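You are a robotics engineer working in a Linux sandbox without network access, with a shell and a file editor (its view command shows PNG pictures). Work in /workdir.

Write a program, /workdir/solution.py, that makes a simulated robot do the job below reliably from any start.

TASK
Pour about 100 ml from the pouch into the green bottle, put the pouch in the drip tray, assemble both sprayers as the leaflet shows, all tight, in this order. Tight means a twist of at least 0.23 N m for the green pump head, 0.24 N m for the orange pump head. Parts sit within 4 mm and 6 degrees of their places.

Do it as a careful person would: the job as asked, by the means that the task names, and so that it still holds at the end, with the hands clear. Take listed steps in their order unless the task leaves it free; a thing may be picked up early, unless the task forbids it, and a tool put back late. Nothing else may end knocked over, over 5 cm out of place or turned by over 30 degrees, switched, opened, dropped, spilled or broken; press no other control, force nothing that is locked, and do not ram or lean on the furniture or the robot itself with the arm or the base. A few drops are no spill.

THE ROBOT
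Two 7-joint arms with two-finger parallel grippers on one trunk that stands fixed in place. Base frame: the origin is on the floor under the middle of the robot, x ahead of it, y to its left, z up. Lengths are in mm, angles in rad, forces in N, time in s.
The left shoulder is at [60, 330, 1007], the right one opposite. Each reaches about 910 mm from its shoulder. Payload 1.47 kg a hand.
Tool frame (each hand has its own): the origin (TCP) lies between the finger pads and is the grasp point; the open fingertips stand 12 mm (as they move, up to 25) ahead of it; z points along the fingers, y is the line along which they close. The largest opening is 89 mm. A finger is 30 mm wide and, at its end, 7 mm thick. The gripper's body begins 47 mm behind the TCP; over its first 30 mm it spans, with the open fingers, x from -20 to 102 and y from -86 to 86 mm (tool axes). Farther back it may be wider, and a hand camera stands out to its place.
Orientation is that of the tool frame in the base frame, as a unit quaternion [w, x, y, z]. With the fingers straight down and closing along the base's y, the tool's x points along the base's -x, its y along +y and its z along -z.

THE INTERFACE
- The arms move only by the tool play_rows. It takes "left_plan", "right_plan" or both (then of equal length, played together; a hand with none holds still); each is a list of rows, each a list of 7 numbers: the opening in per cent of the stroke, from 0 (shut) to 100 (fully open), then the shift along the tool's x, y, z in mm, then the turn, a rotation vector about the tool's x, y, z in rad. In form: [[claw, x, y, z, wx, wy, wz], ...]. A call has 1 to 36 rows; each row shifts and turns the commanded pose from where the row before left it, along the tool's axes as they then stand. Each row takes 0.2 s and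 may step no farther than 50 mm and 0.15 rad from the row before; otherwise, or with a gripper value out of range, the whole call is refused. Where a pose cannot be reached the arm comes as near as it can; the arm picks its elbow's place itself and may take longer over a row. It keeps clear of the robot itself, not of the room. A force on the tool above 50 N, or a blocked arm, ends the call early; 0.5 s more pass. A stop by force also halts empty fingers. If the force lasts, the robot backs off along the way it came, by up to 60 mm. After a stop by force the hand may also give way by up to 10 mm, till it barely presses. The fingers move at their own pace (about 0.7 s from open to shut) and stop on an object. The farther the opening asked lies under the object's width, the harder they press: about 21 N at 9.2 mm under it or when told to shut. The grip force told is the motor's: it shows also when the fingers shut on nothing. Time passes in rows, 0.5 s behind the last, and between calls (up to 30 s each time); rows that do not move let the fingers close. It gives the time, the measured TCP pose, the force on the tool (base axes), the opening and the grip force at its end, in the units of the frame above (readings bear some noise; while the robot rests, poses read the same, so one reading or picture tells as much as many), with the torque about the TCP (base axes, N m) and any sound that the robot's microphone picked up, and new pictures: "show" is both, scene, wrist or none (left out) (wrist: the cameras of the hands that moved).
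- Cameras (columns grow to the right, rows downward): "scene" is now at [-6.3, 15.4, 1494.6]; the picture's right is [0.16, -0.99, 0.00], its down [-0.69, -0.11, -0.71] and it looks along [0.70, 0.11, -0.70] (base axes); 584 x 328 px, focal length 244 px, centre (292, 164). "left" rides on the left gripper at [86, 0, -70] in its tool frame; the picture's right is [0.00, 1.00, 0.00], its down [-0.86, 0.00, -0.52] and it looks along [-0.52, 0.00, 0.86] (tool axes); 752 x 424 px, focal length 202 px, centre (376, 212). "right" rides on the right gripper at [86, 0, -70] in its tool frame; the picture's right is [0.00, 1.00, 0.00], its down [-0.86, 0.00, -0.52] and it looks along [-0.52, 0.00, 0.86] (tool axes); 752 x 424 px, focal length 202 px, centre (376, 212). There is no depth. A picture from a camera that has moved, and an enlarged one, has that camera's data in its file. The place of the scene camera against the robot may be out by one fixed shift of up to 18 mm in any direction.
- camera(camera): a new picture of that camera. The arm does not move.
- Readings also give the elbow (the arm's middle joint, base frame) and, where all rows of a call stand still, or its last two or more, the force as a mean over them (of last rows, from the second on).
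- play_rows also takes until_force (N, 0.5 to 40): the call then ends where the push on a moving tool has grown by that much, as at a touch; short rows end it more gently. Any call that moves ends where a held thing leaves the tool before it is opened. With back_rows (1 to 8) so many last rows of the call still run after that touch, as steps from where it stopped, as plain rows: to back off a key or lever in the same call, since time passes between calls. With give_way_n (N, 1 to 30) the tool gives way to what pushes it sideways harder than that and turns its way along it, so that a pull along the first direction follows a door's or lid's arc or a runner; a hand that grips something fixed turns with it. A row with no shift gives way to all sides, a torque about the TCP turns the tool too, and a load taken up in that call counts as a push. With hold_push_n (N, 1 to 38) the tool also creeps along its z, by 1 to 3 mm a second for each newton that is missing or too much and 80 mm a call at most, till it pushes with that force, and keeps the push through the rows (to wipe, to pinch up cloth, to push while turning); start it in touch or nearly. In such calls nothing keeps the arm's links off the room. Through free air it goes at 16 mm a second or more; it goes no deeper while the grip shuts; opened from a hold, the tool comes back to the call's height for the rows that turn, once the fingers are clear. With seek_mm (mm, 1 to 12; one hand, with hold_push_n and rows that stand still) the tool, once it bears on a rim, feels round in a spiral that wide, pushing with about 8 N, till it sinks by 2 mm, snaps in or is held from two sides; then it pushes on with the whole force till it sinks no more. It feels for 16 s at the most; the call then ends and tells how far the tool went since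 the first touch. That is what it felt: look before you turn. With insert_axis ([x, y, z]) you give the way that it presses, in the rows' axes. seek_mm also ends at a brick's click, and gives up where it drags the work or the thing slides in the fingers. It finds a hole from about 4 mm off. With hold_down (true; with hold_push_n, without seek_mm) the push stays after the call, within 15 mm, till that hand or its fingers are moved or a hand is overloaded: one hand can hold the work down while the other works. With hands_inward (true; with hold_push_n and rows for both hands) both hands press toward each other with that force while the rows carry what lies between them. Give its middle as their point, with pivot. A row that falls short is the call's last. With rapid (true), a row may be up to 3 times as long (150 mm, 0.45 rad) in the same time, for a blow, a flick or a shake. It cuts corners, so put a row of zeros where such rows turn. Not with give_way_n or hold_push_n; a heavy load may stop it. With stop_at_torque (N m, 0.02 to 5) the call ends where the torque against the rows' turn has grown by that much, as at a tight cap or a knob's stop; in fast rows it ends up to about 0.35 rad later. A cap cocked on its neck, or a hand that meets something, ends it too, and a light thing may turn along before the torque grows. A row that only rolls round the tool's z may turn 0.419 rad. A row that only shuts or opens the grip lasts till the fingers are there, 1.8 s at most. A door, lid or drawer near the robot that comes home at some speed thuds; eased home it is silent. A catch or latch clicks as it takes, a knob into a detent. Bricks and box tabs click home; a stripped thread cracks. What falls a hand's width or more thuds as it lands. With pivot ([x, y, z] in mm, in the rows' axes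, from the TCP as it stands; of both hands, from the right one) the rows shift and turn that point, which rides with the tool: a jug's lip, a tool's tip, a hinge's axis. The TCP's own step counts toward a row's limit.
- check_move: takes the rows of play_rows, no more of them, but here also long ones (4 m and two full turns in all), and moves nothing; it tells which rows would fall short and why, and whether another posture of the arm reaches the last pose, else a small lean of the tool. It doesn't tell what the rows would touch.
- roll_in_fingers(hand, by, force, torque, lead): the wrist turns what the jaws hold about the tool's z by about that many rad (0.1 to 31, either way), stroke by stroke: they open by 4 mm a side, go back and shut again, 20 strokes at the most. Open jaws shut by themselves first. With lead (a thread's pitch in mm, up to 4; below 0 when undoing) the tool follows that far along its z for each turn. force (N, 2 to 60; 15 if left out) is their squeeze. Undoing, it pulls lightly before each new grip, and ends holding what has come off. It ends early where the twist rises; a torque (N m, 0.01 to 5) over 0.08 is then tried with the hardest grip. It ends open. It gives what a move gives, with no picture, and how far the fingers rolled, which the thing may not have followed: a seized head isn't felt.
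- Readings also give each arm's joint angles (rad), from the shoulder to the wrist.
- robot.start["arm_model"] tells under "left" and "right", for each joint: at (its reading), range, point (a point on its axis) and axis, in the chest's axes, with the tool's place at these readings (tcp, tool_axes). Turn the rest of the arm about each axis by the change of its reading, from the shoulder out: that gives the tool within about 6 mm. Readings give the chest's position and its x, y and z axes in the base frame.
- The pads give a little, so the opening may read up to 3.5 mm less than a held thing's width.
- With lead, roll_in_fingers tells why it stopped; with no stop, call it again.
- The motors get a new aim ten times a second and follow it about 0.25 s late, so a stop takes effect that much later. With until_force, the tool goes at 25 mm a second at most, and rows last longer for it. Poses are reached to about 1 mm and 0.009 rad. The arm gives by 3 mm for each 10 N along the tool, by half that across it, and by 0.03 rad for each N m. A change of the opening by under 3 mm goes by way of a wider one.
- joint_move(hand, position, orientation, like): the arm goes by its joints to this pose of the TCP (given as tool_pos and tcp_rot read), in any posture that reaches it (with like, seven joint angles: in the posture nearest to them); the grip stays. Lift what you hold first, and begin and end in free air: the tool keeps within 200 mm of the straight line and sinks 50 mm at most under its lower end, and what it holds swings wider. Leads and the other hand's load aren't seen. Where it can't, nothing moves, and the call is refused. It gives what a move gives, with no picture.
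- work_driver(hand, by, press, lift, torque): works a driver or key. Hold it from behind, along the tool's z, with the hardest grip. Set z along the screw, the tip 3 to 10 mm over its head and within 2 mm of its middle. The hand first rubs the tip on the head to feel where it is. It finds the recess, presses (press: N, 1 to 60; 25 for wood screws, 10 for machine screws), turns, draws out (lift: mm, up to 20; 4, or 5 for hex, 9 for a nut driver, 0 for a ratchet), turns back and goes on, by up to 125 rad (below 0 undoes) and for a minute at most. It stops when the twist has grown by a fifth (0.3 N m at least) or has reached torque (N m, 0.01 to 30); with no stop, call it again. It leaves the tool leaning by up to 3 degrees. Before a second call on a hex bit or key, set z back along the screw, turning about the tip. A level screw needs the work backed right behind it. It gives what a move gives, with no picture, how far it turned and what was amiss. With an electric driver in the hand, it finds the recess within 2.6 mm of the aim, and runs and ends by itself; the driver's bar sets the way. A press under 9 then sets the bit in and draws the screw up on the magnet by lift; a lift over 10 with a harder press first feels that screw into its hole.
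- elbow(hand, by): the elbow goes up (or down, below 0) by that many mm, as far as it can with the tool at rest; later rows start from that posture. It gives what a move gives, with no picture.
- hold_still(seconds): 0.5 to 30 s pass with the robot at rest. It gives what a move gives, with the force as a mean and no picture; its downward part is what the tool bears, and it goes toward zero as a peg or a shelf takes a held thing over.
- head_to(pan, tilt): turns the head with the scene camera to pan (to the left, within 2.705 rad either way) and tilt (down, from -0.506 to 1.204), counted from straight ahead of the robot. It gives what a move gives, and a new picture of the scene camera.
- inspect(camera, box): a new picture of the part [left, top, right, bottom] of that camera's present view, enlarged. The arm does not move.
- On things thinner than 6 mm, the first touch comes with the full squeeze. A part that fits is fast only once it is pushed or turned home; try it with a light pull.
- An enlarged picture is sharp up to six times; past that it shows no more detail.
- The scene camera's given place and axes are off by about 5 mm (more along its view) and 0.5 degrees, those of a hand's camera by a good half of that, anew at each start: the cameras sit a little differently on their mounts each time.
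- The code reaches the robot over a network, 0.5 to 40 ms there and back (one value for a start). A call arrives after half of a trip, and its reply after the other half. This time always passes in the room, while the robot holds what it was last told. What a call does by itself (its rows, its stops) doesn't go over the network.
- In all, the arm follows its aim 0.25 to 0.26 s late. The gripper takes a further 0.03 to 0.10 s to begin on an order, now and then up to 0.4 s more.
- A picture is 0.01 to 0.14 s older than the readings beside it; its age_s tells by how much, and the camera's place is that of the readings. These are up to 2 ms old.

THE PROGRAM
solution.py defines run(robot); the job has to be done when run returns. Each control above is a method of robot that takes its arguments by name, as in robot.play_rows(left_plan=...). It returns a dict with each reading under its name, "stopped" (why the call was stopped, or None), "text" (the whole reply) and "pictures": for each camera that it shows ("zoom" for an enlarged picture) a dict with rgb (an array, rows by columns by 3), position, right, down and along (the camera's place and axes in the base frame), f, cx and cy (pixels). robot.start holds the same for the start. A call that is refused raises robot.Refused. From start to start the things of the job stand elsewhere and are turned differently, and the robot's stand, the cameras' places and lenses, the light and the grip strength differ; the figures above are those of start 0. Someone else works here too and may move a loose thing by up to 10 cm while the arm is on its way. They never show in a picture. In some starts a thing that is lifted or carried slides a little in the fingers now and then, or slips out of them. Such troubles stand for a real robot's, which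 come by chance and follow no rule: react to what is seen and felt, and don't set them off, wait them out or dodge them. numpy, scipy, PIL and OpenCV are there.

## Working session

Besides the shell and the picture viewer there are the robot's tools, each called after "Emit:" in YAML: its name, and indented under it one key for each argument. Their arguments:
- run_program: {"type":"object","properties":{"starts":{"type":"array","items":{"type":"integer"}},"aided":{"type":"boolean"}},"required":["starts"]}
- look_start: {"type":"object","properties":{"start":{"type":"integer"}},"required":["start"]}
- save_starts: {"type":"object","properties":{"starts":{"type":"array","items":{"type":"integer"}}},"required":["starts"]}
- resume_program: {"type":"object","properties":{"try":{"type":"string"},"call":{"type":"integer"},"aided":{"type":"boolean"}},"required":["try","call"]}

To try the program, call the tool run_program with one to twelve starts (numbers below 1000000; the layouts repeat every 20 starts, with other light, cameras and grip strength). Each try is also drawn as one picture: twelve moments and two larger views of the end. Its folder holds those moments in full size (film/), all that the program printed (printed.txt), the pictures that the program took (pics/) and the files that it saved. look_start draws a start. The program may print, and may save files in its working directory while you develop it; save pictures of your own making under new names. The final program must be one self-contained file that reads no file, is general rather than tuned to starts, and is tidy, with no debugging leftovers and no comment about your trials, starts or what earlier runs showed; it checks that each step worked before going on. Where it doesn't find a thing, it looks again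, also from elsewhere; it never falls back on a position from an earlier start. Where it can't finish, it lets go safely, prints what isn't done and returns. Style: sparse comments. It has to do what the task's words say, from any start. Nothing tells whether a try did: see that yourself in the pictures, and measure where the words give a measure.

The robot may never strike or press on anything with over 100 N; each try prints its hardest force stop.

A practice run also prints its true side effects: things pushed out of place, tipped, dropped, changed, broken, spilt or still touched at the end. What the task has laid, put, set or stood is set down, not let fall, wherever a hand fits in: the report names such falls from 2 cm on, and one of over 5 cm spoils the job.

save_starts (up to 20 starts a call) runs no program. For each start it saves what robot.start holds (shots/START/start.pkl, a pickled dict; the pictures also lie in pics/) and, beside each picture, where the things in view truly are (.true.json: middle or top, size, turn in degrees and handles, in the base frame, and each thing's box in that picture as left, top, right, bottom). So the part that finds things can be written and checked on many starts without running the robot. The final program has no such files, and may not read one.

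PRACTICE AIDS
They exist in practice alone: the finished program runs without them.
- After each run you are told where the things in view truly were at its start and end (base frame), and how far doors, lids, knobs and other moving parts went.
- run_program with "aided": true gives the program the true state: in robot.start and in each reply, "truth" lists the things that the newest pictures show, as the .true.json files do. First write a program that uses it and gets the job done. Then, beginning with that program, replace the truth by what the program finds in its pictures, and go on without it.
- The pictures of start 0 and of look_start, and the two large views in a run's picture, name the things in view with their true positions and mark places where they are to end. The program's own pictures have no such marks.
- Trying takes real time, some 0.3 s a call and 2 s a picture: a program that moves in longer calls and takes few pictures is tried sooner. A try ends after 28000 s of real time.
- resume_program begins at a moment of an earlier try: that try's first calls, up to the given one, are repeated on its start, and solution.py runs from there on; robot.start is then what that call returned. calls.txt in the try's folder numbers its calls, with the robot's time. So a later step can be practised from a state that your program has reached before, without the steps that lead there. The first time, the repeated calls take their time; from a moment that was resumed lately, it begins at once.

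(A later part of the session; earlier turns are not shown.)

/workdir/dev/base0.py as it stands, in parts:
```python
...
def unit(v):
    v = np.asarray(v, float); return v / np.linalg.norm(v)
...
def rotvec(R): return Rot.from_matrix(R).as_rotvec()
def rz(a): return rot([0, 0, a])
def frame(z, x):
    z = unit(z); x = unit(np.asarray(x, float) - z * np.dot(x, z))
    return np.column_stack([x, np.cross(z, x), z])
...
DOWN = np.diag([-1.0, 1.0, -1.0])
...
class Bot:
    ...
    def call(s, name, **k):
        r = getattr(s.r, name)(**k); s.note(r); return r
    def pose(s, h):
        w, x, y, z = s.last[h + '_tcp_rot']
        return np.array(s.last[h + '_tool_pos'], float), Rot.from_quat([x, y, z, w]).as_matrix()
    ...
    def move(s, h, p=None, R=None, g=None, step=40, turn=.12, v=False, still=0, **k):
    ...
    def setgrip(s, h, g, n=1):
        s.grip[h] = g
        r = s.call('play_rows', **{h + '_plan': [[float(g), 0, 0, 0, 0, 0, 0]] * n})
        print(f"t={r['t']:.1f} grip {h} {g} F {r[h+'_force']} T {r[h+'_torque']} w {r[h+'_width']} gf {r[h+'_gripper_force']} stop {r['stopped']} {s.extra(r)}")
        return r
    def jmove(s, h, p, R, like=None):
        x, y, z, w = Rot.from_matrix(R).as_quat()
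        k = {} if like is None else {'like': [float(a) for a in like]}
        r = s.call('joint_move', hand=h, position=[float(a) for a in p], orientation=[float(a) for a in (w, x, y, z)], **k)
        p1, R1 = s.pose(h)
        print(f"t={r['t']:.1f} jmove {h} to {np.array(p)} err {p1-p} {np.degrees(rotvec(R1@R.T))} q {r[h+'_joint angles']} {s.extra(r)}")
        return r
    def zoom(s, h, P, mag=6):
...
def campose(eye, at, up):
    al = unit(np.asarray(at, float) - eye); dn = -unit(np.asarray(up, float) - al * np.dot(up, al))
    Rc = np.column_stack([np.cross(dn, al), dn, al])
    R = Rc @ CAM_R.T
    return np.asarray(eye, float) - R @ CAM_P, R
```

```bash
cd /workdir; cut -c1-260 runs/003_start0/printed.txt | head -48; ls runs/003_start0/pics; cat > dev/mont.py <<'E'
import sys, cv2, numpy as np, glob
# mont.py out cols scale files...
out, cols, sc = sys.argv[1], int(sys.argv[2]), float(sys.argv[3])
ims=[]
for f in sys.argv[4:]:
    im=cv2.imread(f); im=cv2.resize(im,(int(752*sc),int(424*sc)),interpolation=cv2.INTER_AREA if sc<1 else cv2.INTER_CUBIC)
    cv2.putText(im,'/'.join(f.split('/')[-3:]).replace('pics/','').replace('.png',''),(3,12),0,0.4,(0,255,255),1)
    ims.append(im)
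while len(ims)%cols: ims.append(np.zeros_like(ims[0]))
cv2.imwrite(out,np.vstack([np.hstack(ims[i:i+cols]) for i in range(0,len(ims),cols)]))
E
python3 dev/mont.py tmp/a.png 2 1 $(ls runs/003_start0/pics/*zoom.png | head -8); python3 dev/mont.py tmp/b.png 2 1 $(ls runs/003_start0/pics/*zoom.png | tail -n +9)
```

```text
/workdir/runs/003_start0 3.13.15 (main, Aug  5 2026, 12:25:43) [GCC 15.3.0] 2
[{'name': 'pouch', 'centre': [588.0, 520.0, 869.0], 'size': [126.0, 56.0, 251.0], 'yaw': 25.0, 'tilt': 9, 'foot_top_z': [737.0, 1000.0]}, {'name': 'green bottle', 'centre': [690.0, 210.0, 824.0], 'size': [52.0, 52.0, 150.0], 'yaw': -90.0, 'tilt': 0, 'foot_top_
t=1.6 move right to [ 450. -200. 1050.] err [ 0.9 -1.1  0.3] [0.   0.11 0.  ] F [0.1, 0.6, 1.0] T [0.02, -0.01, -0.03] w 88.9 gf 0.1 stop None ["right joints allow a turn about the tool's z of: [5.934, -0.349]"]
t: 1.6
left_tool_pos: [332.9, 206.3, 1242.0]
left_tcp_rot: [0.0, 0.0, 1.0, 0.0]
left_force: [1.2, -0.4, -0.1]
left_torque: [0.01, -0.01, 0.01]
left_width: 88.9
left_gripper_force: 0.1
left_joint angles: [1.367, -0.538, -0.529, 1.613, -0.286, 1.99, -2.358]
left_elbow: [63.3, 442.8, 1283.0]
right_tool_pos: [450.9, -201.1, 1050.3]
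right_tcp_rot: [-0.001, 0.0, 1.0, 0.0]
right_force: [0.1, 0.6, 1.0]
right_torque: [0.02, -0.01, -0.03]
right_width: 88.9
right_gripper_force: 0.1
right_joint angles: [0.953, -0.274, -0.557, 2.039, -0.147, 1.34, -2.695]
right_elbow: [60.8, -375.6, 1300.3]
right joints allow a turn about the tool's z of: [5.934, -0.349]
chest position: [-0.1, 0.0, 1007.1]
chest axes: [[1.0, 0.0, 0.0001], [0.0, 1.0, 0.0], [-0.0001, 0.0, 1.0]]
head pan, tilt: [0.159, 0.778]
1.0996413230895996
t=4.0 move right to [ 606.  -59. 1000.] err [-0.7  1.3  1.6] [0. 0. 0.] F [0.1, 0.0, 0.0] T [-0.01, 0.01, 0.0] w 88.9 gf 0.1 stop None ["right joints allow a turn about the tool's z of: [6.283, -0.175]"]
t=6.1 move right to [596. -59. 850.] err [-0.2 -0.4 -0.8] [0. 0. 0.] F [0.1, -0.8, 0.8] T [0.0, 0.03, 0.01] w 88.9 gf 0.0 stop None ["right joints allow a turn about the tool's z of: [6.283, -0.349]"]
zoom 1.151120901107788
t=7.4 move right to [ 596.  -59. 1000.] err [ 0.5 -0.2 -0.8] [ 0.    0.   -0.11] F [-0.6, -1.2, -0.8] T [-0.02, -0.01, 0.02] w 88.9 gf 0.1 stop None ["right joints allow a turn about the tool's z of: [6.283, -0.349]"]
t=9.3 move right to [692. -59. 970.] err [0.9 1.3 0.5] [0. 0. 0.] F [1.1, -0.3, -0.1] T [0.01, 0.01, 0.01] w 88.9 gf 0.0 stop None ["right joints allow a turn about the tool's z of: [5.934, -0.175]"]
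t=11.6 move right to [ 583. -153. 1000.] err [ 0.  -0.6  0.3] [0. 0. 0.] F [-1.0, -0.3, 0.1] T [0.0, 0.01, 0.02] w 88.9 gf 0.0 stop None ["right joints allow a turn about the tool's z of: [6.283, -0.175]"]
t=12.9 move right to [ 573. -153.  850.] err [0.4 0.  0.4] [0.   0.11 0.  ] F [-0.7, -0.8, -0.6] T [0.0, 0.03, -0.01] w 88.9 gf 0.1 stop None ["right joints allow a turn about the tool's z of: [6.283, -0.175]"]
zoom 0.7243003845214844
t=14.2 move right to [ 573. -153. 1000.] err [-2.  -0.4 -0.6] [ 0.11 -0.34  0.  ] F [-0.4, -0.7, 0.0] T [0.04, -0.03, -0.02] w 88.9 gf 0.1 stop None ["right joints allow a turn about the tool's z of: [6.283, -0.175]"]
t=16.1 move right to [ 669. -153.  970.] err [0.3 0.9 0.9] [-0.11 -0.11  0.11] F [-0.3, 0.2, 0.8] T [0.02, 0.0, -0.04] w 88.9 gf 0.0 stop None ["right joints allow a turn about the tool's z of: [6.283, 0.0]"]
t=18.2 move right to [ 621. -267. 1000.] err [ 1.3 -1.4 -2.6] [-0.11 -0.11  0.11] F [-0.5, -0.5, -0.6] T [0.02, 0.02, 0.04] w 88.9 gf 0.0 stop None ["right joints allow a turn about the tool's z of: [6.283, 0.0]"]
t=20.3 move right to [ 611. -267.  850.] err [-0.8 -0.1  2. ] [-0.11  0.23  0.11] F [0.4, -0.5, 0.2] T [-0.03, 0.0, -0.01] w 88.9 gf 0.1 stop None ["right joints allow a turn about the tool's z of: [6.283, 0.0]"]
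zoom 1.3382337093353271
t=21.6 move right to [ 611. -267. 1000.] err [-0.4  0.2 -0.9] [ 0.34  0.23 -0.46] F [0.5, -0.1, -0.9] T [0.0, 0.0, 0.06] w 88.9 gf 0.1 stop None ["right joints allow a turn about the tool's z of: [6.283, 0.0]"]
t=22.9 move right to [ 707. -267.  970.] err [ 0.2  0.  -0.2] [-0.11  0.    0.23] F [-0.2, -0.4, 0.0] T [0.02, 0.0, 0.01] w 88.9 gf 0.1 stop None ["right joints allow a turn about the tool's z of: [6.283, 0.0]"]
t=24.5 move right to [ 579. -385. 1000.] err [0.6 0.1 0.1] [-0.23 -0.23  0.11] F [-0.6, 0.0, -1.0] T [0.05, -0.02, -0.02] w 88.9 gf 0.0 stop None ["right joints allow a turn about the tool's z of: [6.283, -0.524]"]
t=26.0 move right to [ 569. -385.  850.] err [-1.2  0.9  0.2] [ 0.11  0.11 -0.23] F [0.1, 1.0, 0.8] T [-0.01, 0.03, -0.01] w 88.9 gf 0.0 stop None ["right joints allow a turn about the tool's z of: [6.283, -0.524]"]
zoom 0.700678825378418
t=27.3 move right to [ 569. -385. 1000.] err [0.6 0.  1.5] [ 0.   -0.23 -0.23] F [0.4, 0.9, -1.2] T [0.02, -0.01, -0.01] w 88.9 gf 0.0 stop None ["right joints allow a turn about the tool's z of: [6.283, -0.524]"]
t=28.4 move right to [ 665. -385.  970.] err [-0.3  1.   2.2] [0.34 0.23 0.23] F [1.2, 0.1, -0.3] T [-0.01, -0.01, 0.03] w 88.9 gf 0.1 stop None ["right joints allow a turn about the tool's z of: [6.283, -0.175]"]
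taken dict_keys(['stopped', 'text', 'taken', 'truth', 'pictures'])
t=30.0 move right to [ 550. -270.  970.] err [-0.7 -2.1 -3.6] [-0.34  0.11  0.11] F [0.3, 0.1, 0.8] T [0.06, -0.02, 0.02] w 88.9 gf 0.0 stop None ["right joints allow a turn about the tool's z of: [5.934, -0.698]"]
t=32.0 move right to [ 735.    0. 1000.] err [-46.3 -66.5  -5.8] [ 0.11 -0.23  0.  ] F [0.4, 1.1, 1.0] T [0.0, 0.0, 0.0] w 88.9 gf 0.0 stop None ['right hand out of reach, approached as far as the arm can: row 7 (row 7: the arm is stretched; short by 9.0 mm an
000_left.json
000_left.png
000_right.json
000_right.png
000_scene.json
000_scene.png
005_zoom.json
005_zoom.png
008_zoom.json
008_zoom.png
012_zoom.json
012_zoom.png
015_zoom.json
015_zoom.png
019_zoom.json
019_zoom.png
022_zoom.json
022_zoom.png
026_zoom.json
026_zoom.png
029_zoom.json
029_zoom.png
030_right.json
030_right.png
031_zoom.json
031_zoom.png
034_zoom.json
034_zoom.png
036_zoom.json
036_zoom.png
040_zoom.json
040_zoom.png
042_zoom.json
042_zoom.png
044_scene.json
044_scene.png
045_zoom.json
045_zoom.png
```

View /workdir/tmp/a.png

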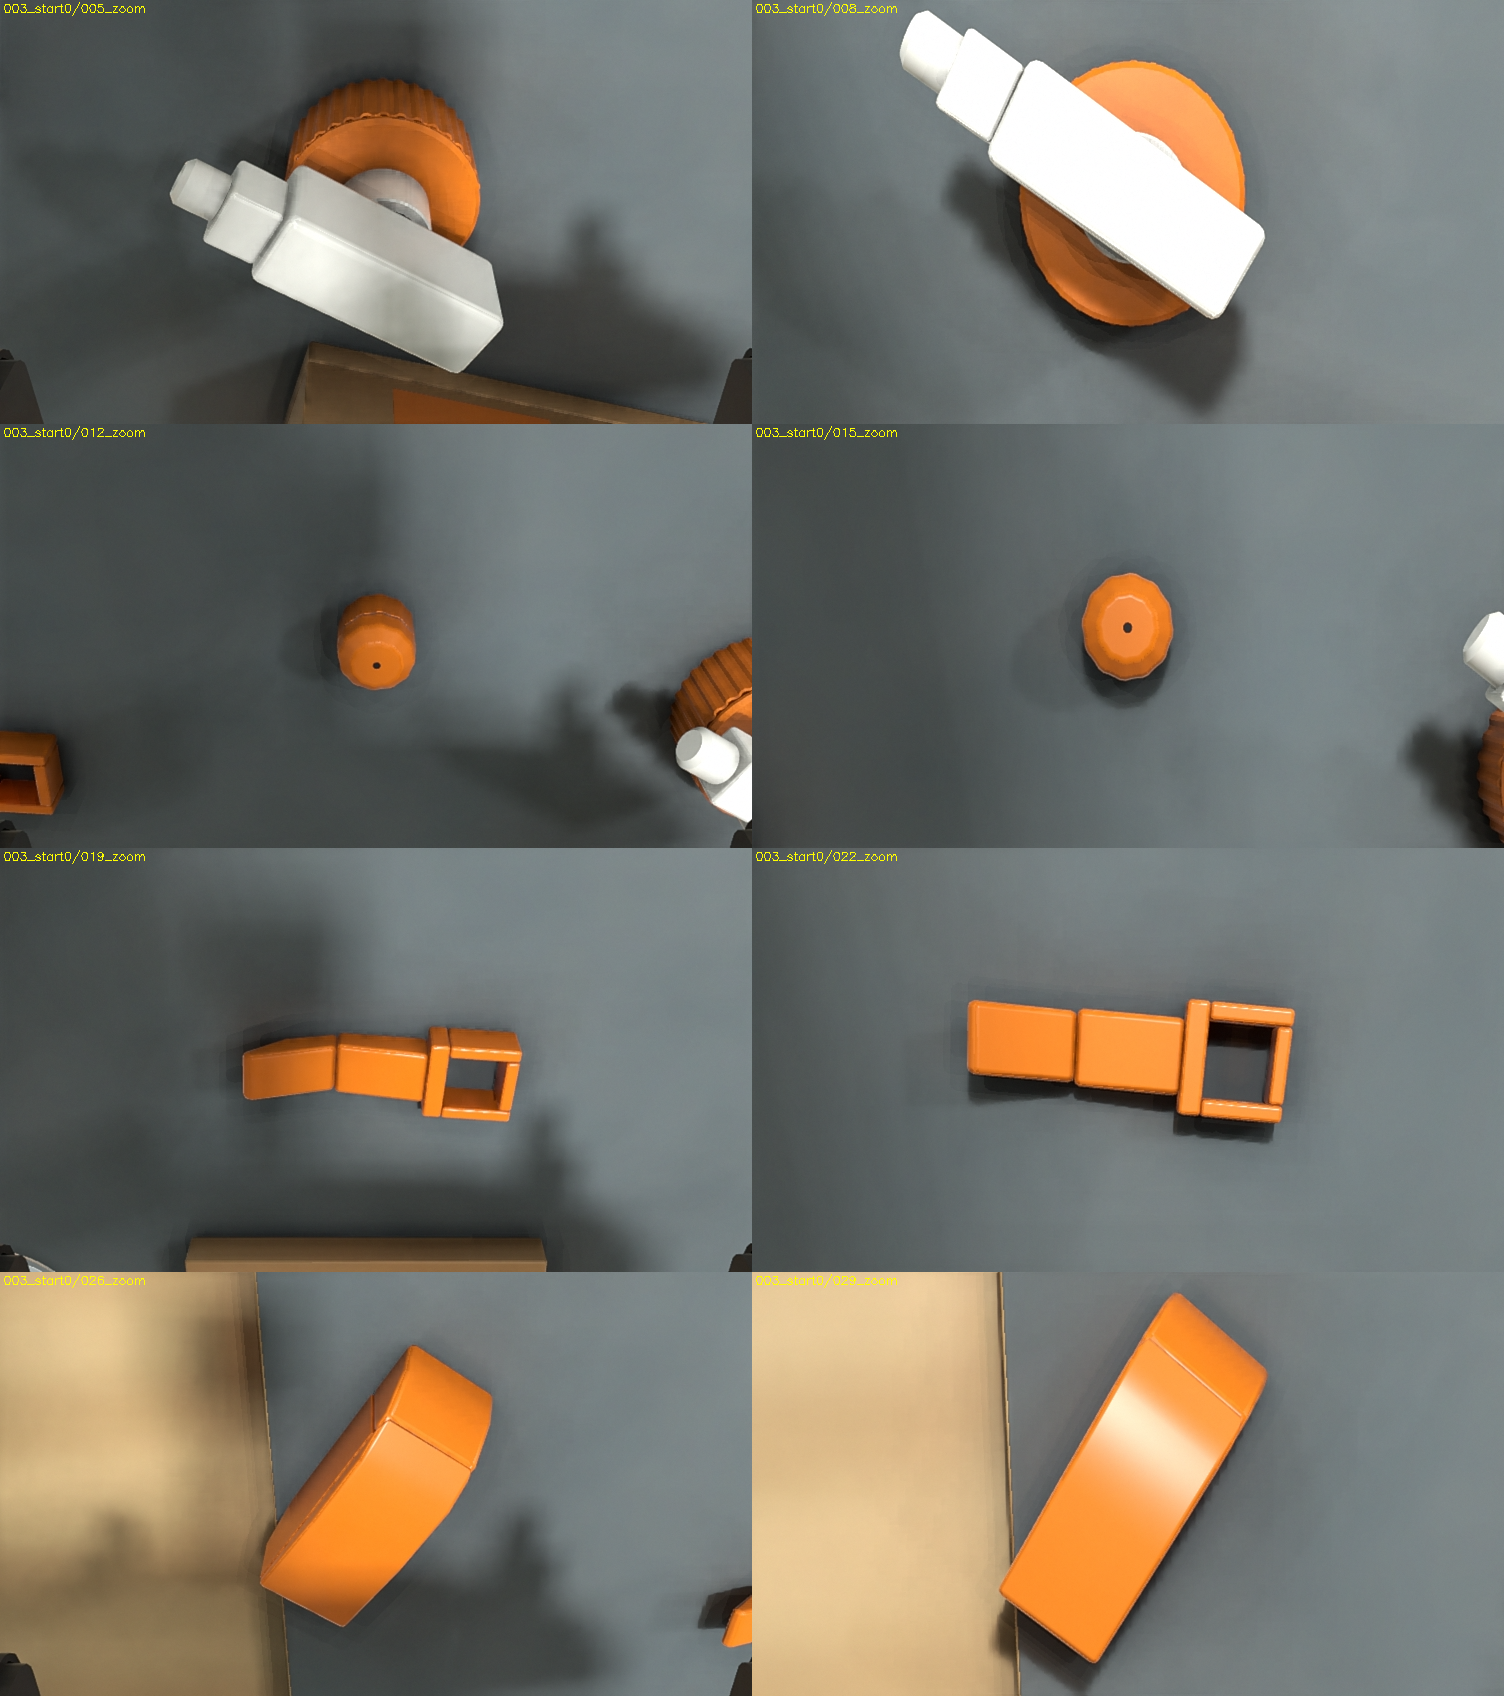

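View /workdir/tmp/b.png

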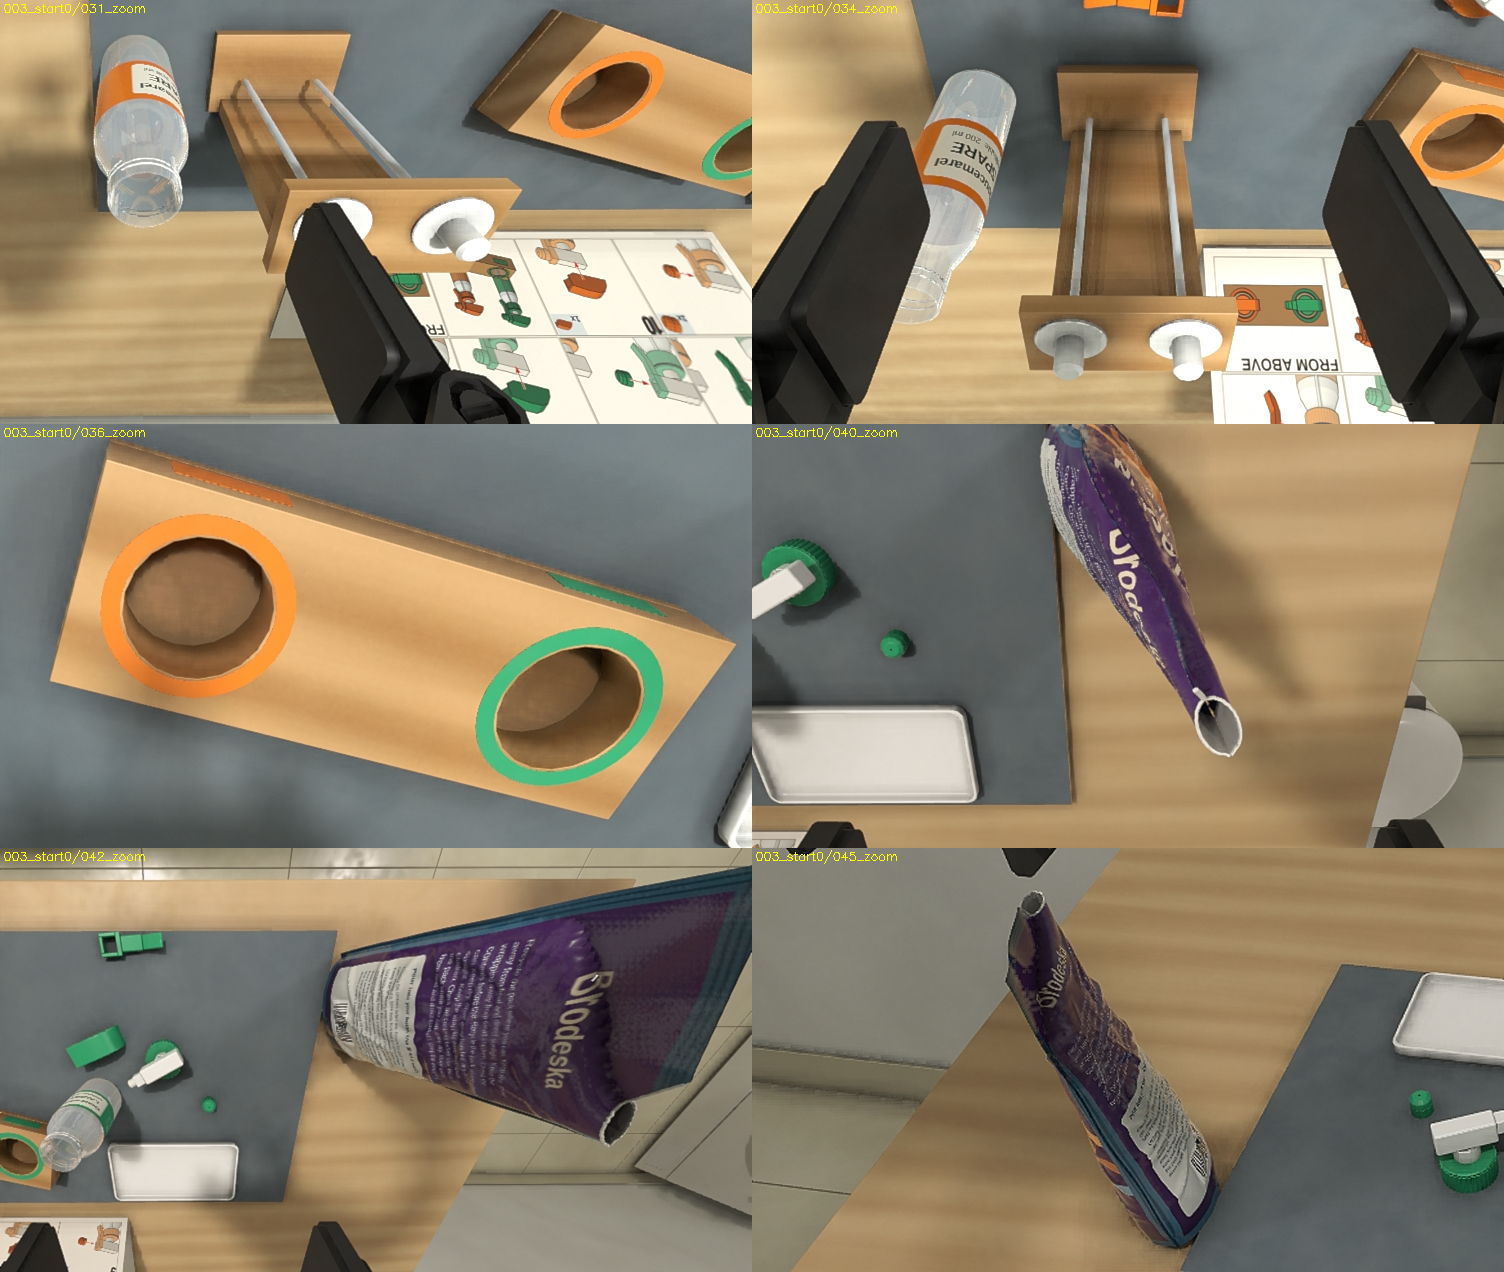

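```bash
cd /workdir/dev; cat > kin0.py <<'E'

class Kin:
    def __init__(s, start, h):
        m = start['arm_model'][h]
        c = np.array(start['chest position'])
        s.q0 = np.array(m['at']); s.lo, s.hi = np.array(m['range']).T
        s.pt = np.array(m['point']) + c; s.ax = np.array([unit(a) for a in m['axis']])
        s.p0 = np.array(m['tcp']) + c; s.R0 = Rot.from_matrix(np.array(m['tool_axes']).T).as_matrix()
        s.K = np.array([np.cross(np.eye(3), a) for a in s.ax]); s.K2 = s.K @ s.K
    def fk(s, q):
        d = np.asarray(q) - s.q0
        Rs = np.eye(3) + np.sin(d)[:, None, None] * s.K + (1 - np.cos(d))[:, None, None] * s.K2
        R = np.eye(3); t = np.zeros(3); P = np.empty((7, 3)); A = np.empty((7, 3))
        for i in range(7):
            P[i] = R @ s.pt[i] + t; A[i] = R @ s.ax[i]
            R = R @ Rs[i]; t = P[i] - R @ s.pt[i]
        return R @ s.p0 + t, R @ s.R0, P, A
E
cat > e2.py <<'E'
def run(robot):
    b = Bot(robot)
    K={h:Kin(robot.start,h) for h in ('left','right')}
    for T in (0.5,1,1,1,1,3,3,3,3,10,10,10,30,30):
        r=b.call('hold_still',seconds=T); print(T,r['left_force'],r['left_torque'],r['right_force'],r['right_torque'])
    print(r['text'])
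    b.move('left',[400,420,1150],DOWN)
    b.move('right',[450,-100,1050],DOWN)
    # left camera looks at right hand from the side
    p,R=campose(np.array([450.,400,1150]),[450,-100,1150],[0,0,1])
    print(p,R)
    b.jmove('left',p,R)
    b.zoom('left',[450,-100,1170],2.6)
    b.move('right',None,rz(-np.pi/2)@DOWN)
    b.zoom('left',[450,-100,1170],2.6)
    for g in (100,70,45,25,0):
        b.setgrip('right',g)
        b.zoom('left',[450,-100,1090],6)
        b.call('camera',camera='right')
    for h in K:
        p,R,P,A=K[h].fk(b.last[h+'_joint angles']); p1,R1=b.pose(h)
        print(p-p1,rotvec(R@R1.T),P)
    r=b.call('check_move',right_plan=[[50,0,-400,0,0,0,0],[50,0,0,0,0,0,3]])
    print(r)
    r=b.call('check_move',right_plan=[[50,0,400,0,0,0,0],[50,0,0,0,0,0,-3]])
    print(r)
    r=b.call('check_move',right_plan=[[50,0,40,0,0,0,0]])
    print(r)
    print(b.pose('right'))
E
cat base0.py kin0.py e2.py > ../solution.py; sed -i 's/^    print(r)$/    print({k:v for k,v in r.items() if k!="truth"})/' ../solution.py
```

```text
(no output)
```

Emit:
run_program:
  starts: [1]
  aided: true

```text
start 1: the program crashed; ended at 117 s after 17 calls; force stops 0; side effects: none; picture: runs/004_start1/film.png
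truly, at the start (base frame, mm): pouch middle [698.0, 378.0, 874.0], turned 85.0 degrees; green bottle middle [775.0, 120.0, 824.0], turned -78.0 degrees; spray drip top [800.0, 300.0, 753.0], turned -90.0 degrees; bottle holder middle [653.0, 31.0, 768.0], turned -89.0 degrees; dip tube middle [710.0, -244.0, 848.0], turned -90.0 degrees; orange bottle middle [607.0, -307.0, 824.0], turned 68.0 degrees; dip tube middle [710.0, -296.0, 848.0], turned -90.0 degrees; green pump head middle [571.0, 539.0, 757.0], turned -166.0 degrees; green trigger lever middle [507.0, 71.0, 747.0], turned -95.0 degrees; green nozzle middle [694.0, 270.0, 757.0], turned 97.0 degrees; green sprayer hood middle [581.0, 254.0, 761.0], turned -105.0 degrees; orange pump head middle [641.0, -392.0, 775.0], turned 97.0 degrees; orange trigger lever middle [498.0, 221.0, 747.0], turned 93.0 degrees; orange nozzle middle [577.0, -57.0, 757.0], turned -18.0 degrees; orange sprayer hood middle [499.0, -306.0, 752.0], turned -87.0 degrees
truly, at the end (base frame, mm): pouch middle [698.0, 378.0, 874.0], turned 85.0 degrees; green bottle middle [775.0, 120.0, 824.0], turned -78.0 degrees; spray drip top [800.0, 300.0, 753.0], turned -90.0 degrees; bottle holder middle [653.0, 31.0, 768.0], turned -89.0 degrees; dip tube middle [710.0, -244.0, 848.0], turned -90.0 degrees; orange bottle middle [607.0, -307.0, 824.0], turned 68.0 degrees; dip tube middle [710.0, -296.0, 848.0], turned -90.0 degrees; green pump head middle [571.0, 539.0, 757.0], turned -166.0 degrees; green trigger lever middle [507.0, 71.0, 747.0], turned -95.0 degrees; green nozzle middle [694.0, 270.0, 757.0], turned 97.0 degrees; green sprayer hood middle [581.0, 254.0, 761.0], turned -105.0 degrees; orange pump head middle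 [641.0, -392.0, 775.0], turned 97.0 degrees; orange trigger lever middle [498.0, 221.0, 747.0], turned 93.0 degrees; orange nozzle middle [577.0, -57.0, 757.0], turned -18.0 degrees; orange sprayer hood middle [499.0, -306.0, 752.0], turned -87.0 degrees; tube stand middle [710.0, -270.0, 830.0], turned -90.0 degrees
0.01] [-0.6, 0.0, 0.6] [-0.01, -0.01, -0.01]
10 [0.3, -0.2, -0.3] [0.02, -0.06, 0.0] [0.0, -0.2, -0.1] [0.01, 0.01, 0.02]
10 [-0.5, -0.5, -0.4] [-0.02, 0.0, -0.02] [0.8, -0.7, -0.8] [0.0, -0.01, 0.0]
30 [0.1, -1.1, 0.2] [-0.03, 0.01, -0.03] [-0.4, -1.1, 0.2] [-0.02, 0.03, -0.03]
30 [-0.8, -0.5, 0.4] [0.02, 0.01, -0.01] [-0.6, 0.1, 0.3] [-0.02, 0.04, -0.01]
t: 113.8
left_tool_pos: [355.2, 164.6, 1212.6]
left_tcp_rot: [0.0, 0.0, 1.0, 0.0]
left_force: [-0.8, -0.5, 0.4]
left_mean force: [-0.02, 0.0, 0.02]
left_torque: [0.02, 0.01, -0.01]
left_width: 88.7
left_gripper_force: 0.0
left_joint angles: [1.269, -0.424, -0.506, 1.663, -0.209, 1.848, -2.398]
left_elbow: [62.0, 413.2, 1292.9]
right_tool_pos: [367.1, -136.4, 1202.2]
right_tcp_rot: [0.0, 0.0, 1.0, 0.0]
right_force: [-0.6, 0.1, 0.3]
right_mean force: [-0.01, 0.03, 0.02]
right_torque: [-0.02, 0.04, -0.01]
right_width: 88.6
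right_gripper_force: 0.2
right_joint angles: [1.051, -0.312, -0.365, 1.648, -0.112, 1.785, -2.463]
right_elbow: [55.1, -378.0, 1300.7]
chest position: [0.1, 0.1, 1007.0]
chest axes: [[1.0, 0.0, 0.0], [0.0, 1.0, 0.0], [0.0, 0.0, 1.0]]
head pan, tilt: [0.138, 0.77]
t=115.7 move left to [ 400.  420. 1150.] err [-1.   1.1  0.5] [-0.23  0.   -0.11] F [-0.5, -0.7, 0.8] T [0.06, 0.0, -0.03] w 88.7 gf 0.1 stop None ["left joints allow a turn about the tool's z of: [0.873, -6.283]"]
t=117.2 move right to [ 450. -100. 1050.] err [-0.3 -0.5  0.5] [-0.11  0.23  0.  ] F [-0.6, -0.3, 0.5] T [0.0, 0.03, 0.02] w 88.6 gf 0.1 stop None ["right joints allow a turn about the tool's z of: [5.585, -0.524]"]
[ 450.    295.62 1112.57] [[ 0.   -1.    0.  ]
 [ 0.52  0.   -0.86]
 [ 0.86  0.    0.52]]
Traceback (most recent call last):
  File "solution.py", line 120, in run
    b.jmove('left',p,R)
    ~~~~~~~^^^^^^^^^^^^
  File "solution.py", line 69, in jmove
    r = s.call('joint_move', hand=h, position=[float(a) for a in p], orientation=[float(a) for a in (w, x, y, z)], **k)
  File "solution.py", line 35, in call
    r = getattr(s.r, name)(**k); s.note(r); return r
Refused: it found no way there; nothing moved
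```

```bash
cd /workdir/dev; cat > e2.py <<'E'
def szoom(b,P,mag,name):
    c=b.scene
    d=np.asarray(P)-c['position']; u=c['cx']+c['f']*d@c['right']/(d@c['along']); v=c['cy']+c['f']*d@c['down']/(d@c['along'])
    w,h=292/mag,164/mag
    u=np.clip(u,w,584-w); v=np.clip(v,h,328-h)
    r=b.call('inspect',camera='scene',box=[float(x) for x in (u-w,v-h,u+w,v+h)])
    pickle.dump((r['pictures']['zoom'],b.pose('right'),b.last['right_width']),open(name+'.pkl','wb'))
def run(robot):
    b = Bot(robot); b.scene=robot.start['pictures']['scene']
    K={h:Kin(robot.start,h) for h in ('left','right')}
    for T in (0.5,1,1,1,1,3,3,3,3,10,10):
        r=b.call('hold_still',seconds=T); print(T,r['left_mean force'],r['right_mean force'])
    b.move('left',[400,420,1150],DOWN)
    P=np.array([560.,-50,1120]); v=unit(P-b.scene['position'])
    z=unit(np.cross(Z,v))
    R=frame(z,-v)
    b.move('right',[450,-100,1120],rz(-np.pi/2)@DOWN)
    b.jmove('right',P+z*60,R)
    szoom(b,P-z*50,2.5,'a0')
    for g in (100,70,45,25,0):
        b.setgrip('right',g)
        szoom(b,P+z*30,4,f'g{g}')
        r=b.call('camera',camera='right')
    b.setgrip('right',100)
    b.jmove('right',P+z*60,R@rz(np.pi/2))
    szoom(b,P-z*50,2.5,'a1')
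    szoom(b,P+z*30,4,'a2')
    for h in K:
        p,R,P,A=K[h].fk(b.last[h+'_joint angles']); p1,R1=b.pose(h)
        print(p-p1,rotvec(R@R1.T))
    for pl in ([[50,0,-400,0,0,0,0],[50,0,0,0,0,0,3]],[[50,0,400,0,0,0,0],[50,0,0,0,0,0,-3]],[[50,0,40,0,0,0,0]]):
        t0=time.time()
        r=b.call('check_move',right_plan=pl)
        print({k:v for k,v in r.items() if k!="truth"},time.time()-t0)
E
cat base0.py kin0.py e2.py > ../solution.py
```

```text
(no output)
```

Emit:
run_program:
  starts: [1]
  aided: true

```text
start 1: the program ran to its end; ended at 59 s after 37 calls; force stops 0; side effects: none; picture: runs/005_start1/film.png
truly, at the start (base frame, mm): pouch middle [698.0, 378.0, 874.0], turned 85.0 degrees; green bottle middle [775.0, 120.0, 824.0], turned -78.0 degrees; spray drip top [800.0, 300.0, 753.0], turned -90.0 degrees; bottle holder middle [653.0, 31.0, 768.0], turned -89.0 degrees; dip tube middle [710.0, -244.0, 848.0], turned -90.0 degrees; orange bottle middle [607.0, -307.0, 824.0], turned 68.0 degrees; dip tube middle [710.0, -296.0, 848.0], turned -90.0 degrees; green pump head middle [571.0, 539.0, 757.0], turned -166.0 degrees; green trigger lever middle [507.0, 71.0, 747.0], turned -95.0 degrees; green nozzle middle [694.0, 270.0, 757.0], turned 97.0 degrees; green sprayer hood middle [581.0, 254.0, 761.0], turned -105.0 degrees; orange pump head middle [641.0, -392.0, 775.0], turned 97.0 degrees; orange trigger lever middle [498.0, 221.0, 747.0], turned 93.0 degrees; orange nozzle middle [577.0, -57.0, 757.0], turned -18.0 degrees; orange sprayer hood middle [499.0, -306.0, 752.0], turned -87.0 degrees
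truly, at the end (base frame, mm): pouch middle [698.0, 378.0, 874.0], turned 85.0 degrees; green bottle middle [775.0, 120.0, 824.0], turned -78.0 degrees; spray drip top [800.0, 300.0, 753.0], turned -90.0 degrees; bottle holder middle [653.0, 31.0, 768.0], turned -89.0 degrees; dip tube middle [710.0, -244.0, 848.0], turned -90.0 degrees; orange bottle middle [607.0, -307.0, 824.0], turned 68.0 degrees; dip tube middle [710.0, -296.0, 848.0], turned -90.0 degrees; green pump head middle [571.0, 539.0, 757.0], turned -166.0 degrees; green trigger lever middle [507.0, 71.0, 747.0], turned -95.0 degrees; green nozzle middle [694.0, 270.0, 757.0], turned 97.0 degrees; green sprayer hood middle [581.0, 254.0, 761.0], turned -105.0 degrees; orange pump head middle [641.0, -392.0, 775.0], turned 97.0 degrees; orange trigger lever middle [498.0, 221.0, 747.0], turned 93.0 degrees; orange nozzle middle [577.0, -57.0, 757.0], turned -18.0 degrees; orange sprayer hood middle [499.0, -306.0, 752.0], turned -87.0 degrees; sprayer board middle [690.0, 30.0, 744.0], turned -90.0 degrees
02]
3 [0.16, -0.05, 0.11] [-0.17, -0.07, 0.04]
3 [-0.14, -0.05, 0.01] [0.12, 0.12, 0.12]
10 [-0.04, -0.05, 0.09] [0.0, -0.08, -0.01]
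10 [0.02, 0.09, -0.06] [0.08, 0.0, -0.01]
t=44.1 move left to [ 400.  420. 1150.] err [-1.1  0.3  0.7] [-0.23  0.   -0.11] F [-0.6, -0.4, -0.3] T [0.04, 0.02, -0.03] w 88.7 gf 0.1 stop None ["left joints allow a turn about the tool's z of: [0.873, -6.283]"]
t=47.4 move right to [ 450. -100. 1120.] err [-0.1  0.6 -0.4] [-0.16 -0.16 -0.  ] F [0.3, -0.4, 0.2] T [0.02, 0.01, 0.01] w 88.6 gf 0.0 stop None ["right joints allow a turn about the tool's z of: [4.014, -1.92]"]
t=50.3 jmove right to [ 566.69    9.63 1120.  ] err [-0.29  0.27 -0.8 ] [-0.12 -0.08  0.09] q [2.201, -1.028, -1.47, 2.035, 0.897, 0.408, -2.957] []
t=51.0 grip right 100 F [0.2, 0.2, 0.6] T [0.02, 0.04, -0.03] w 88.6 gf 0.0 stop None ["right joints allow a turn about the tool's z of: [6.109, -1.571]"]
t=52.2 grip right 70 F [-0.3, -0.3, 0.1] T [-0.03, -0.03, 0.01] w 62.0 gf 0.1 stop None ["right joints allow a turn about the tool's z of: [6.109, -1.571]"]
t=53.2 grip right 45 F [0.6, 0.0, 0.4] T [0.01, -0.02, 0.01] w 40.2 gf 0.0 stop None ["right joints allow a turn about the tool's z of: [6.109, -1.571]"]
t=54.1 grip right 25 F [0.3, 0.5, -0.9] T [0.0, -0.01, 0.02] w 22.2 gf 0.0 stop None ["right joints allow a turn about the tool's z of: [6.109, -1.571]"]
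t=55.3 grip right 0 F [-0.4, -0.5, 0.6] T [-0.02, -0.04, -0.01] w 0.0 gf 22.6 stop None ["right joints allow a turn about the tool's z of: [6.109, -1.571]"]
t=56.7 grip right 100 F [-0.1, -0.3, 0.0] T [-0.01, 0.0, 0.03] w 89.2 gf 0.1 stop None ["right joints allow a turn about the tool's z of: [6.109, -1.571]"]
t=58.9 jmove right to [ 566.69    9.63 1120.  ] err [ 0.41  0.17 -0.3 ] [ 0.15 -0.18 -0.06] q [0.946, 0.227, -0.777, 1.993, 1.868, 1.412, -1.574] []
[0.02 0.01 0.2 ] [ 0. -0.  0.]
[ 0.16  0.02 -0.02] [ 0.  0. -0.]
{'stopped': None, 'text': 'every row is in reach', 'every row is in reach': '', 'pictures': {}} 0.18045401573181152
{'stopped': None, 'text': 'right hand would fall short: row 1, 2 (row 1: the arm is stretched; short by 111.0 mm and 0.0 rad; no clear posture reaches the last pose from here)', 'right hand would fall short': 'row 1, 2 (row 1: the arm is stretched; short by 111.0 mm and 0.0 rad; no clear posture reaches the last pose from here)', 'pictures': {}} 0.6208982467651367
{'stopped': None, 'text': 'every row is in reach', 'every row is in reach': '', 'pictures': {}} 0.12411117553710938
```

```bash
cd /workdir; head -9 runs/005_start1/printed.txt; cat > dev/ortho.py <<'E'
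import numpy as np, cv2, json, pickle
def load(f):
    c={k:np.array(v) for k,v in json.load(open(f.replace('.png','.json'))).items()}
    c['rgb']=cv2.imread(f)[:,:,::-1].copy(); return c
def proj(c,P):
    d=np.asarray(P,float)-c['position']; z=d@c['along']
    return np.stack([c['cx']+c['f']*(d@c['right'])/z, c['cy']+c['f']*(d@c['down'])/z],-1)
def ortho(c,o,eu,ev,ur,vr,s=2,grid=10):
    U,V=np.meshgrid(np.arange(ur[0],ur[1],1/s),np.arange(vr[1],vr[0],-1/s))
    P=np.asarray(o)+U[...,None]*np.asarray(eu)+V[...,None]*np.asarray(ev)
    uv=(proj(c,P)-.5).astype(np.float32)
    im=cv2.remap(np.ascontiguousarray(c['rgb'][:,:,::-1]),uv[...,0],uv[...,1],cv2.INTER_CUBIC)
    g=im.copy()
    for u in range(int(np.ceil(ur[0]/grid))*grid,int(ur[1]),grid):
        x=int((u-ur[0])*s); cv2.line(g,(x,0),(x,9999),(0,255,255) if u%(5*grid)==0 else (255,160,0),1)
    for v in range(int(np.ceil(vr[0]/grid))*grid,int(vr[1]),grid):
        y=int((vr[1]-v)*s); cv2.line(g,(0,y),(9999,y),(0,255,255) if v%(5*grid)==0 else (255,160,0),1)
    im=cv2.addWeighted(im,.7,g,.3,0)
    for u in range(int(np.ceil(ur[0]/grid))*grid,int(ur[1]),grid):
        if u%(5*grid)==0: cv2.putText(im,str(u),(int((u-ur[0])*s),12),0,.4,(0,0,255),1)
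    for v in range(int(np.ceil(vr[0]/grid))*grid,int(vr[1]),grid):
        if v%(5*grid)==0: cv2.putText(im,str(v),(0,int((vr[1]-v)*s)),0,.4,(0,0,255),1)
    return im
def tile(ims,cols):
    h=max(i.shape[0] for i in ims); w=max(i.shape[1] for i in ims)
    ims=[cv2.copyMakeBorder(i,0,h-i.shape[0],0,w-i.shape[1],0) for i in ims]
    while len(ims)%cols: ims.append(np.zeros_like(ims[0]))
    return np.vstack([np.hstack(ims[i:i+cols]) for i in range(0,len(ims),cols)])
E
cd dev; python3 -c "
from ortho import *
d='../runs/005_start1/'
def L(n):
    c,(p,R),w=pickle.load(open(d+n+'.pkl','rb')); c['rgb']=(255*(c['rgb']/255.)**.55).astype('uint8'); return c,p,R
ims=[]
c,p,R=L('a0'); ims.append(ortho(c,p,-R[:,2],R[:,1],(-40,340),(-120,120)))
c,p,R=L('a1'); ims.append(ortho(c,p,-R[:,2],R[:,0],(-40,340),(-110,130)))
A=tile(ims,2); ims=[]
for n in ('g100','g70','g45','g25','g0'):
    c,p,R=L(n); ims.append(ortho(c,p,-R[:,2],R[:,1],(-40,128),(-92,92),3))
c,p,R=L('a2'); ims.append(ortho(c,p,-R[:,2],R[:,0],(-40,128),(-62,122),3))
cv2.imwrite('../tmp/a.png',np.vstack([A[:,:1512],tile(ims,3)]))
"
```

```text
0.5 [0.06, -0.13, 0.09] [0.05, -0.01, -0.25]
1 [-0.03, 0.3, -0.14] [0.07, 0.02, 0.08]
1 [0.07, 0.09, 0.14] [0.07, -0.04, 0.2]
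1 [-0.01, 0.01, -0.09] [-0.14, 0.08, 0.03]
1 [-0.03, 0.01, -0.26] [-0.05, 0.15, 0.04]
3 [0.03, 0.08, -0.09] [0.12, 0.1, 0.01]
3 [0.07, -0.16, -0.01] [-0.12, -0.1, -0.02]
3 [0.16, -0.05, 0.11] [-0.17, -0.07, 0.04]
3 [-0.14, -0.05, 0.01] [0.12, 0.12, 0.12]
```

View /workdir/tmp/a.png

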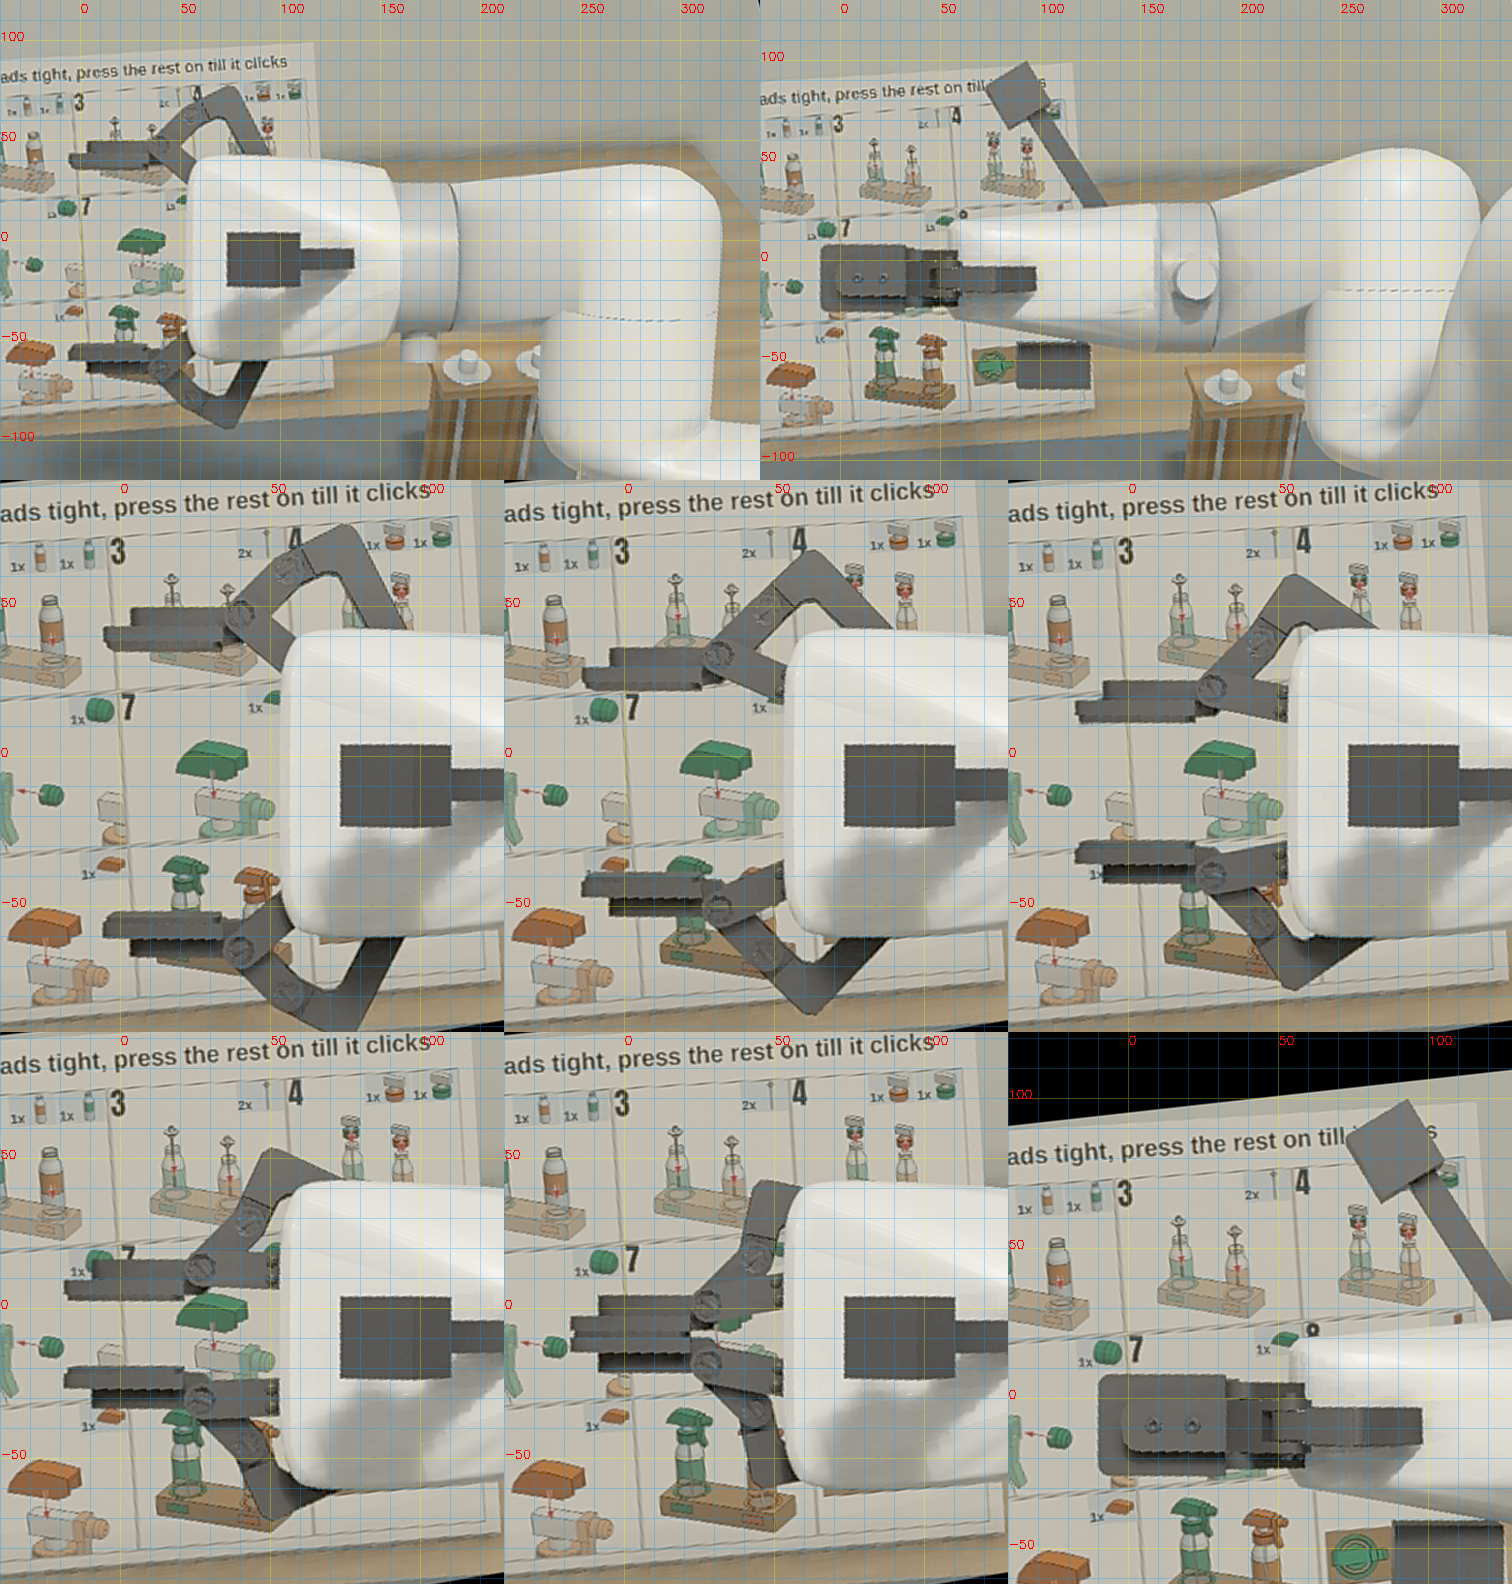

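```bash
cd /workdir/dev; python3 -c "
from ortho import *
d='../runs/003_start0/pics/'
def hd(a): a=np.radians(a); return np.array([np.cos(a),np.sin(a),0])
ims=[]
A=ortho(load(d+'036_zoom.png'),[735,27,787],hd(-106),hd(-16),(-130,130),(-50,50),5)
ims.append(ortho(load(d+'008_zoom.png'),[606,-59,801],hd(-122),hd(-32),(-32,49),(-24,24),8,2))
ims.append(ortho(load(d+'022_zoom.png'),[621,-267,760],hd(-94),hd(-4),(-40,41),(-24,24),8,2))
ims.append(ortho(load(d+'029_zoom.png'),[579,-385,768],hd(-35),hd(55),(-40,41),(-16,16),8,2))
ims.append(ortho(load(d+'015_zoom.png'),[583,-153,760],hd(0),hd(90),(-40,41),(-16,16),8,2))
cv2.imwrite('../tmp/a.png',np.vstack([A[:,:1296],tile(ims,2)]))
"
```

```text
(no output)
```

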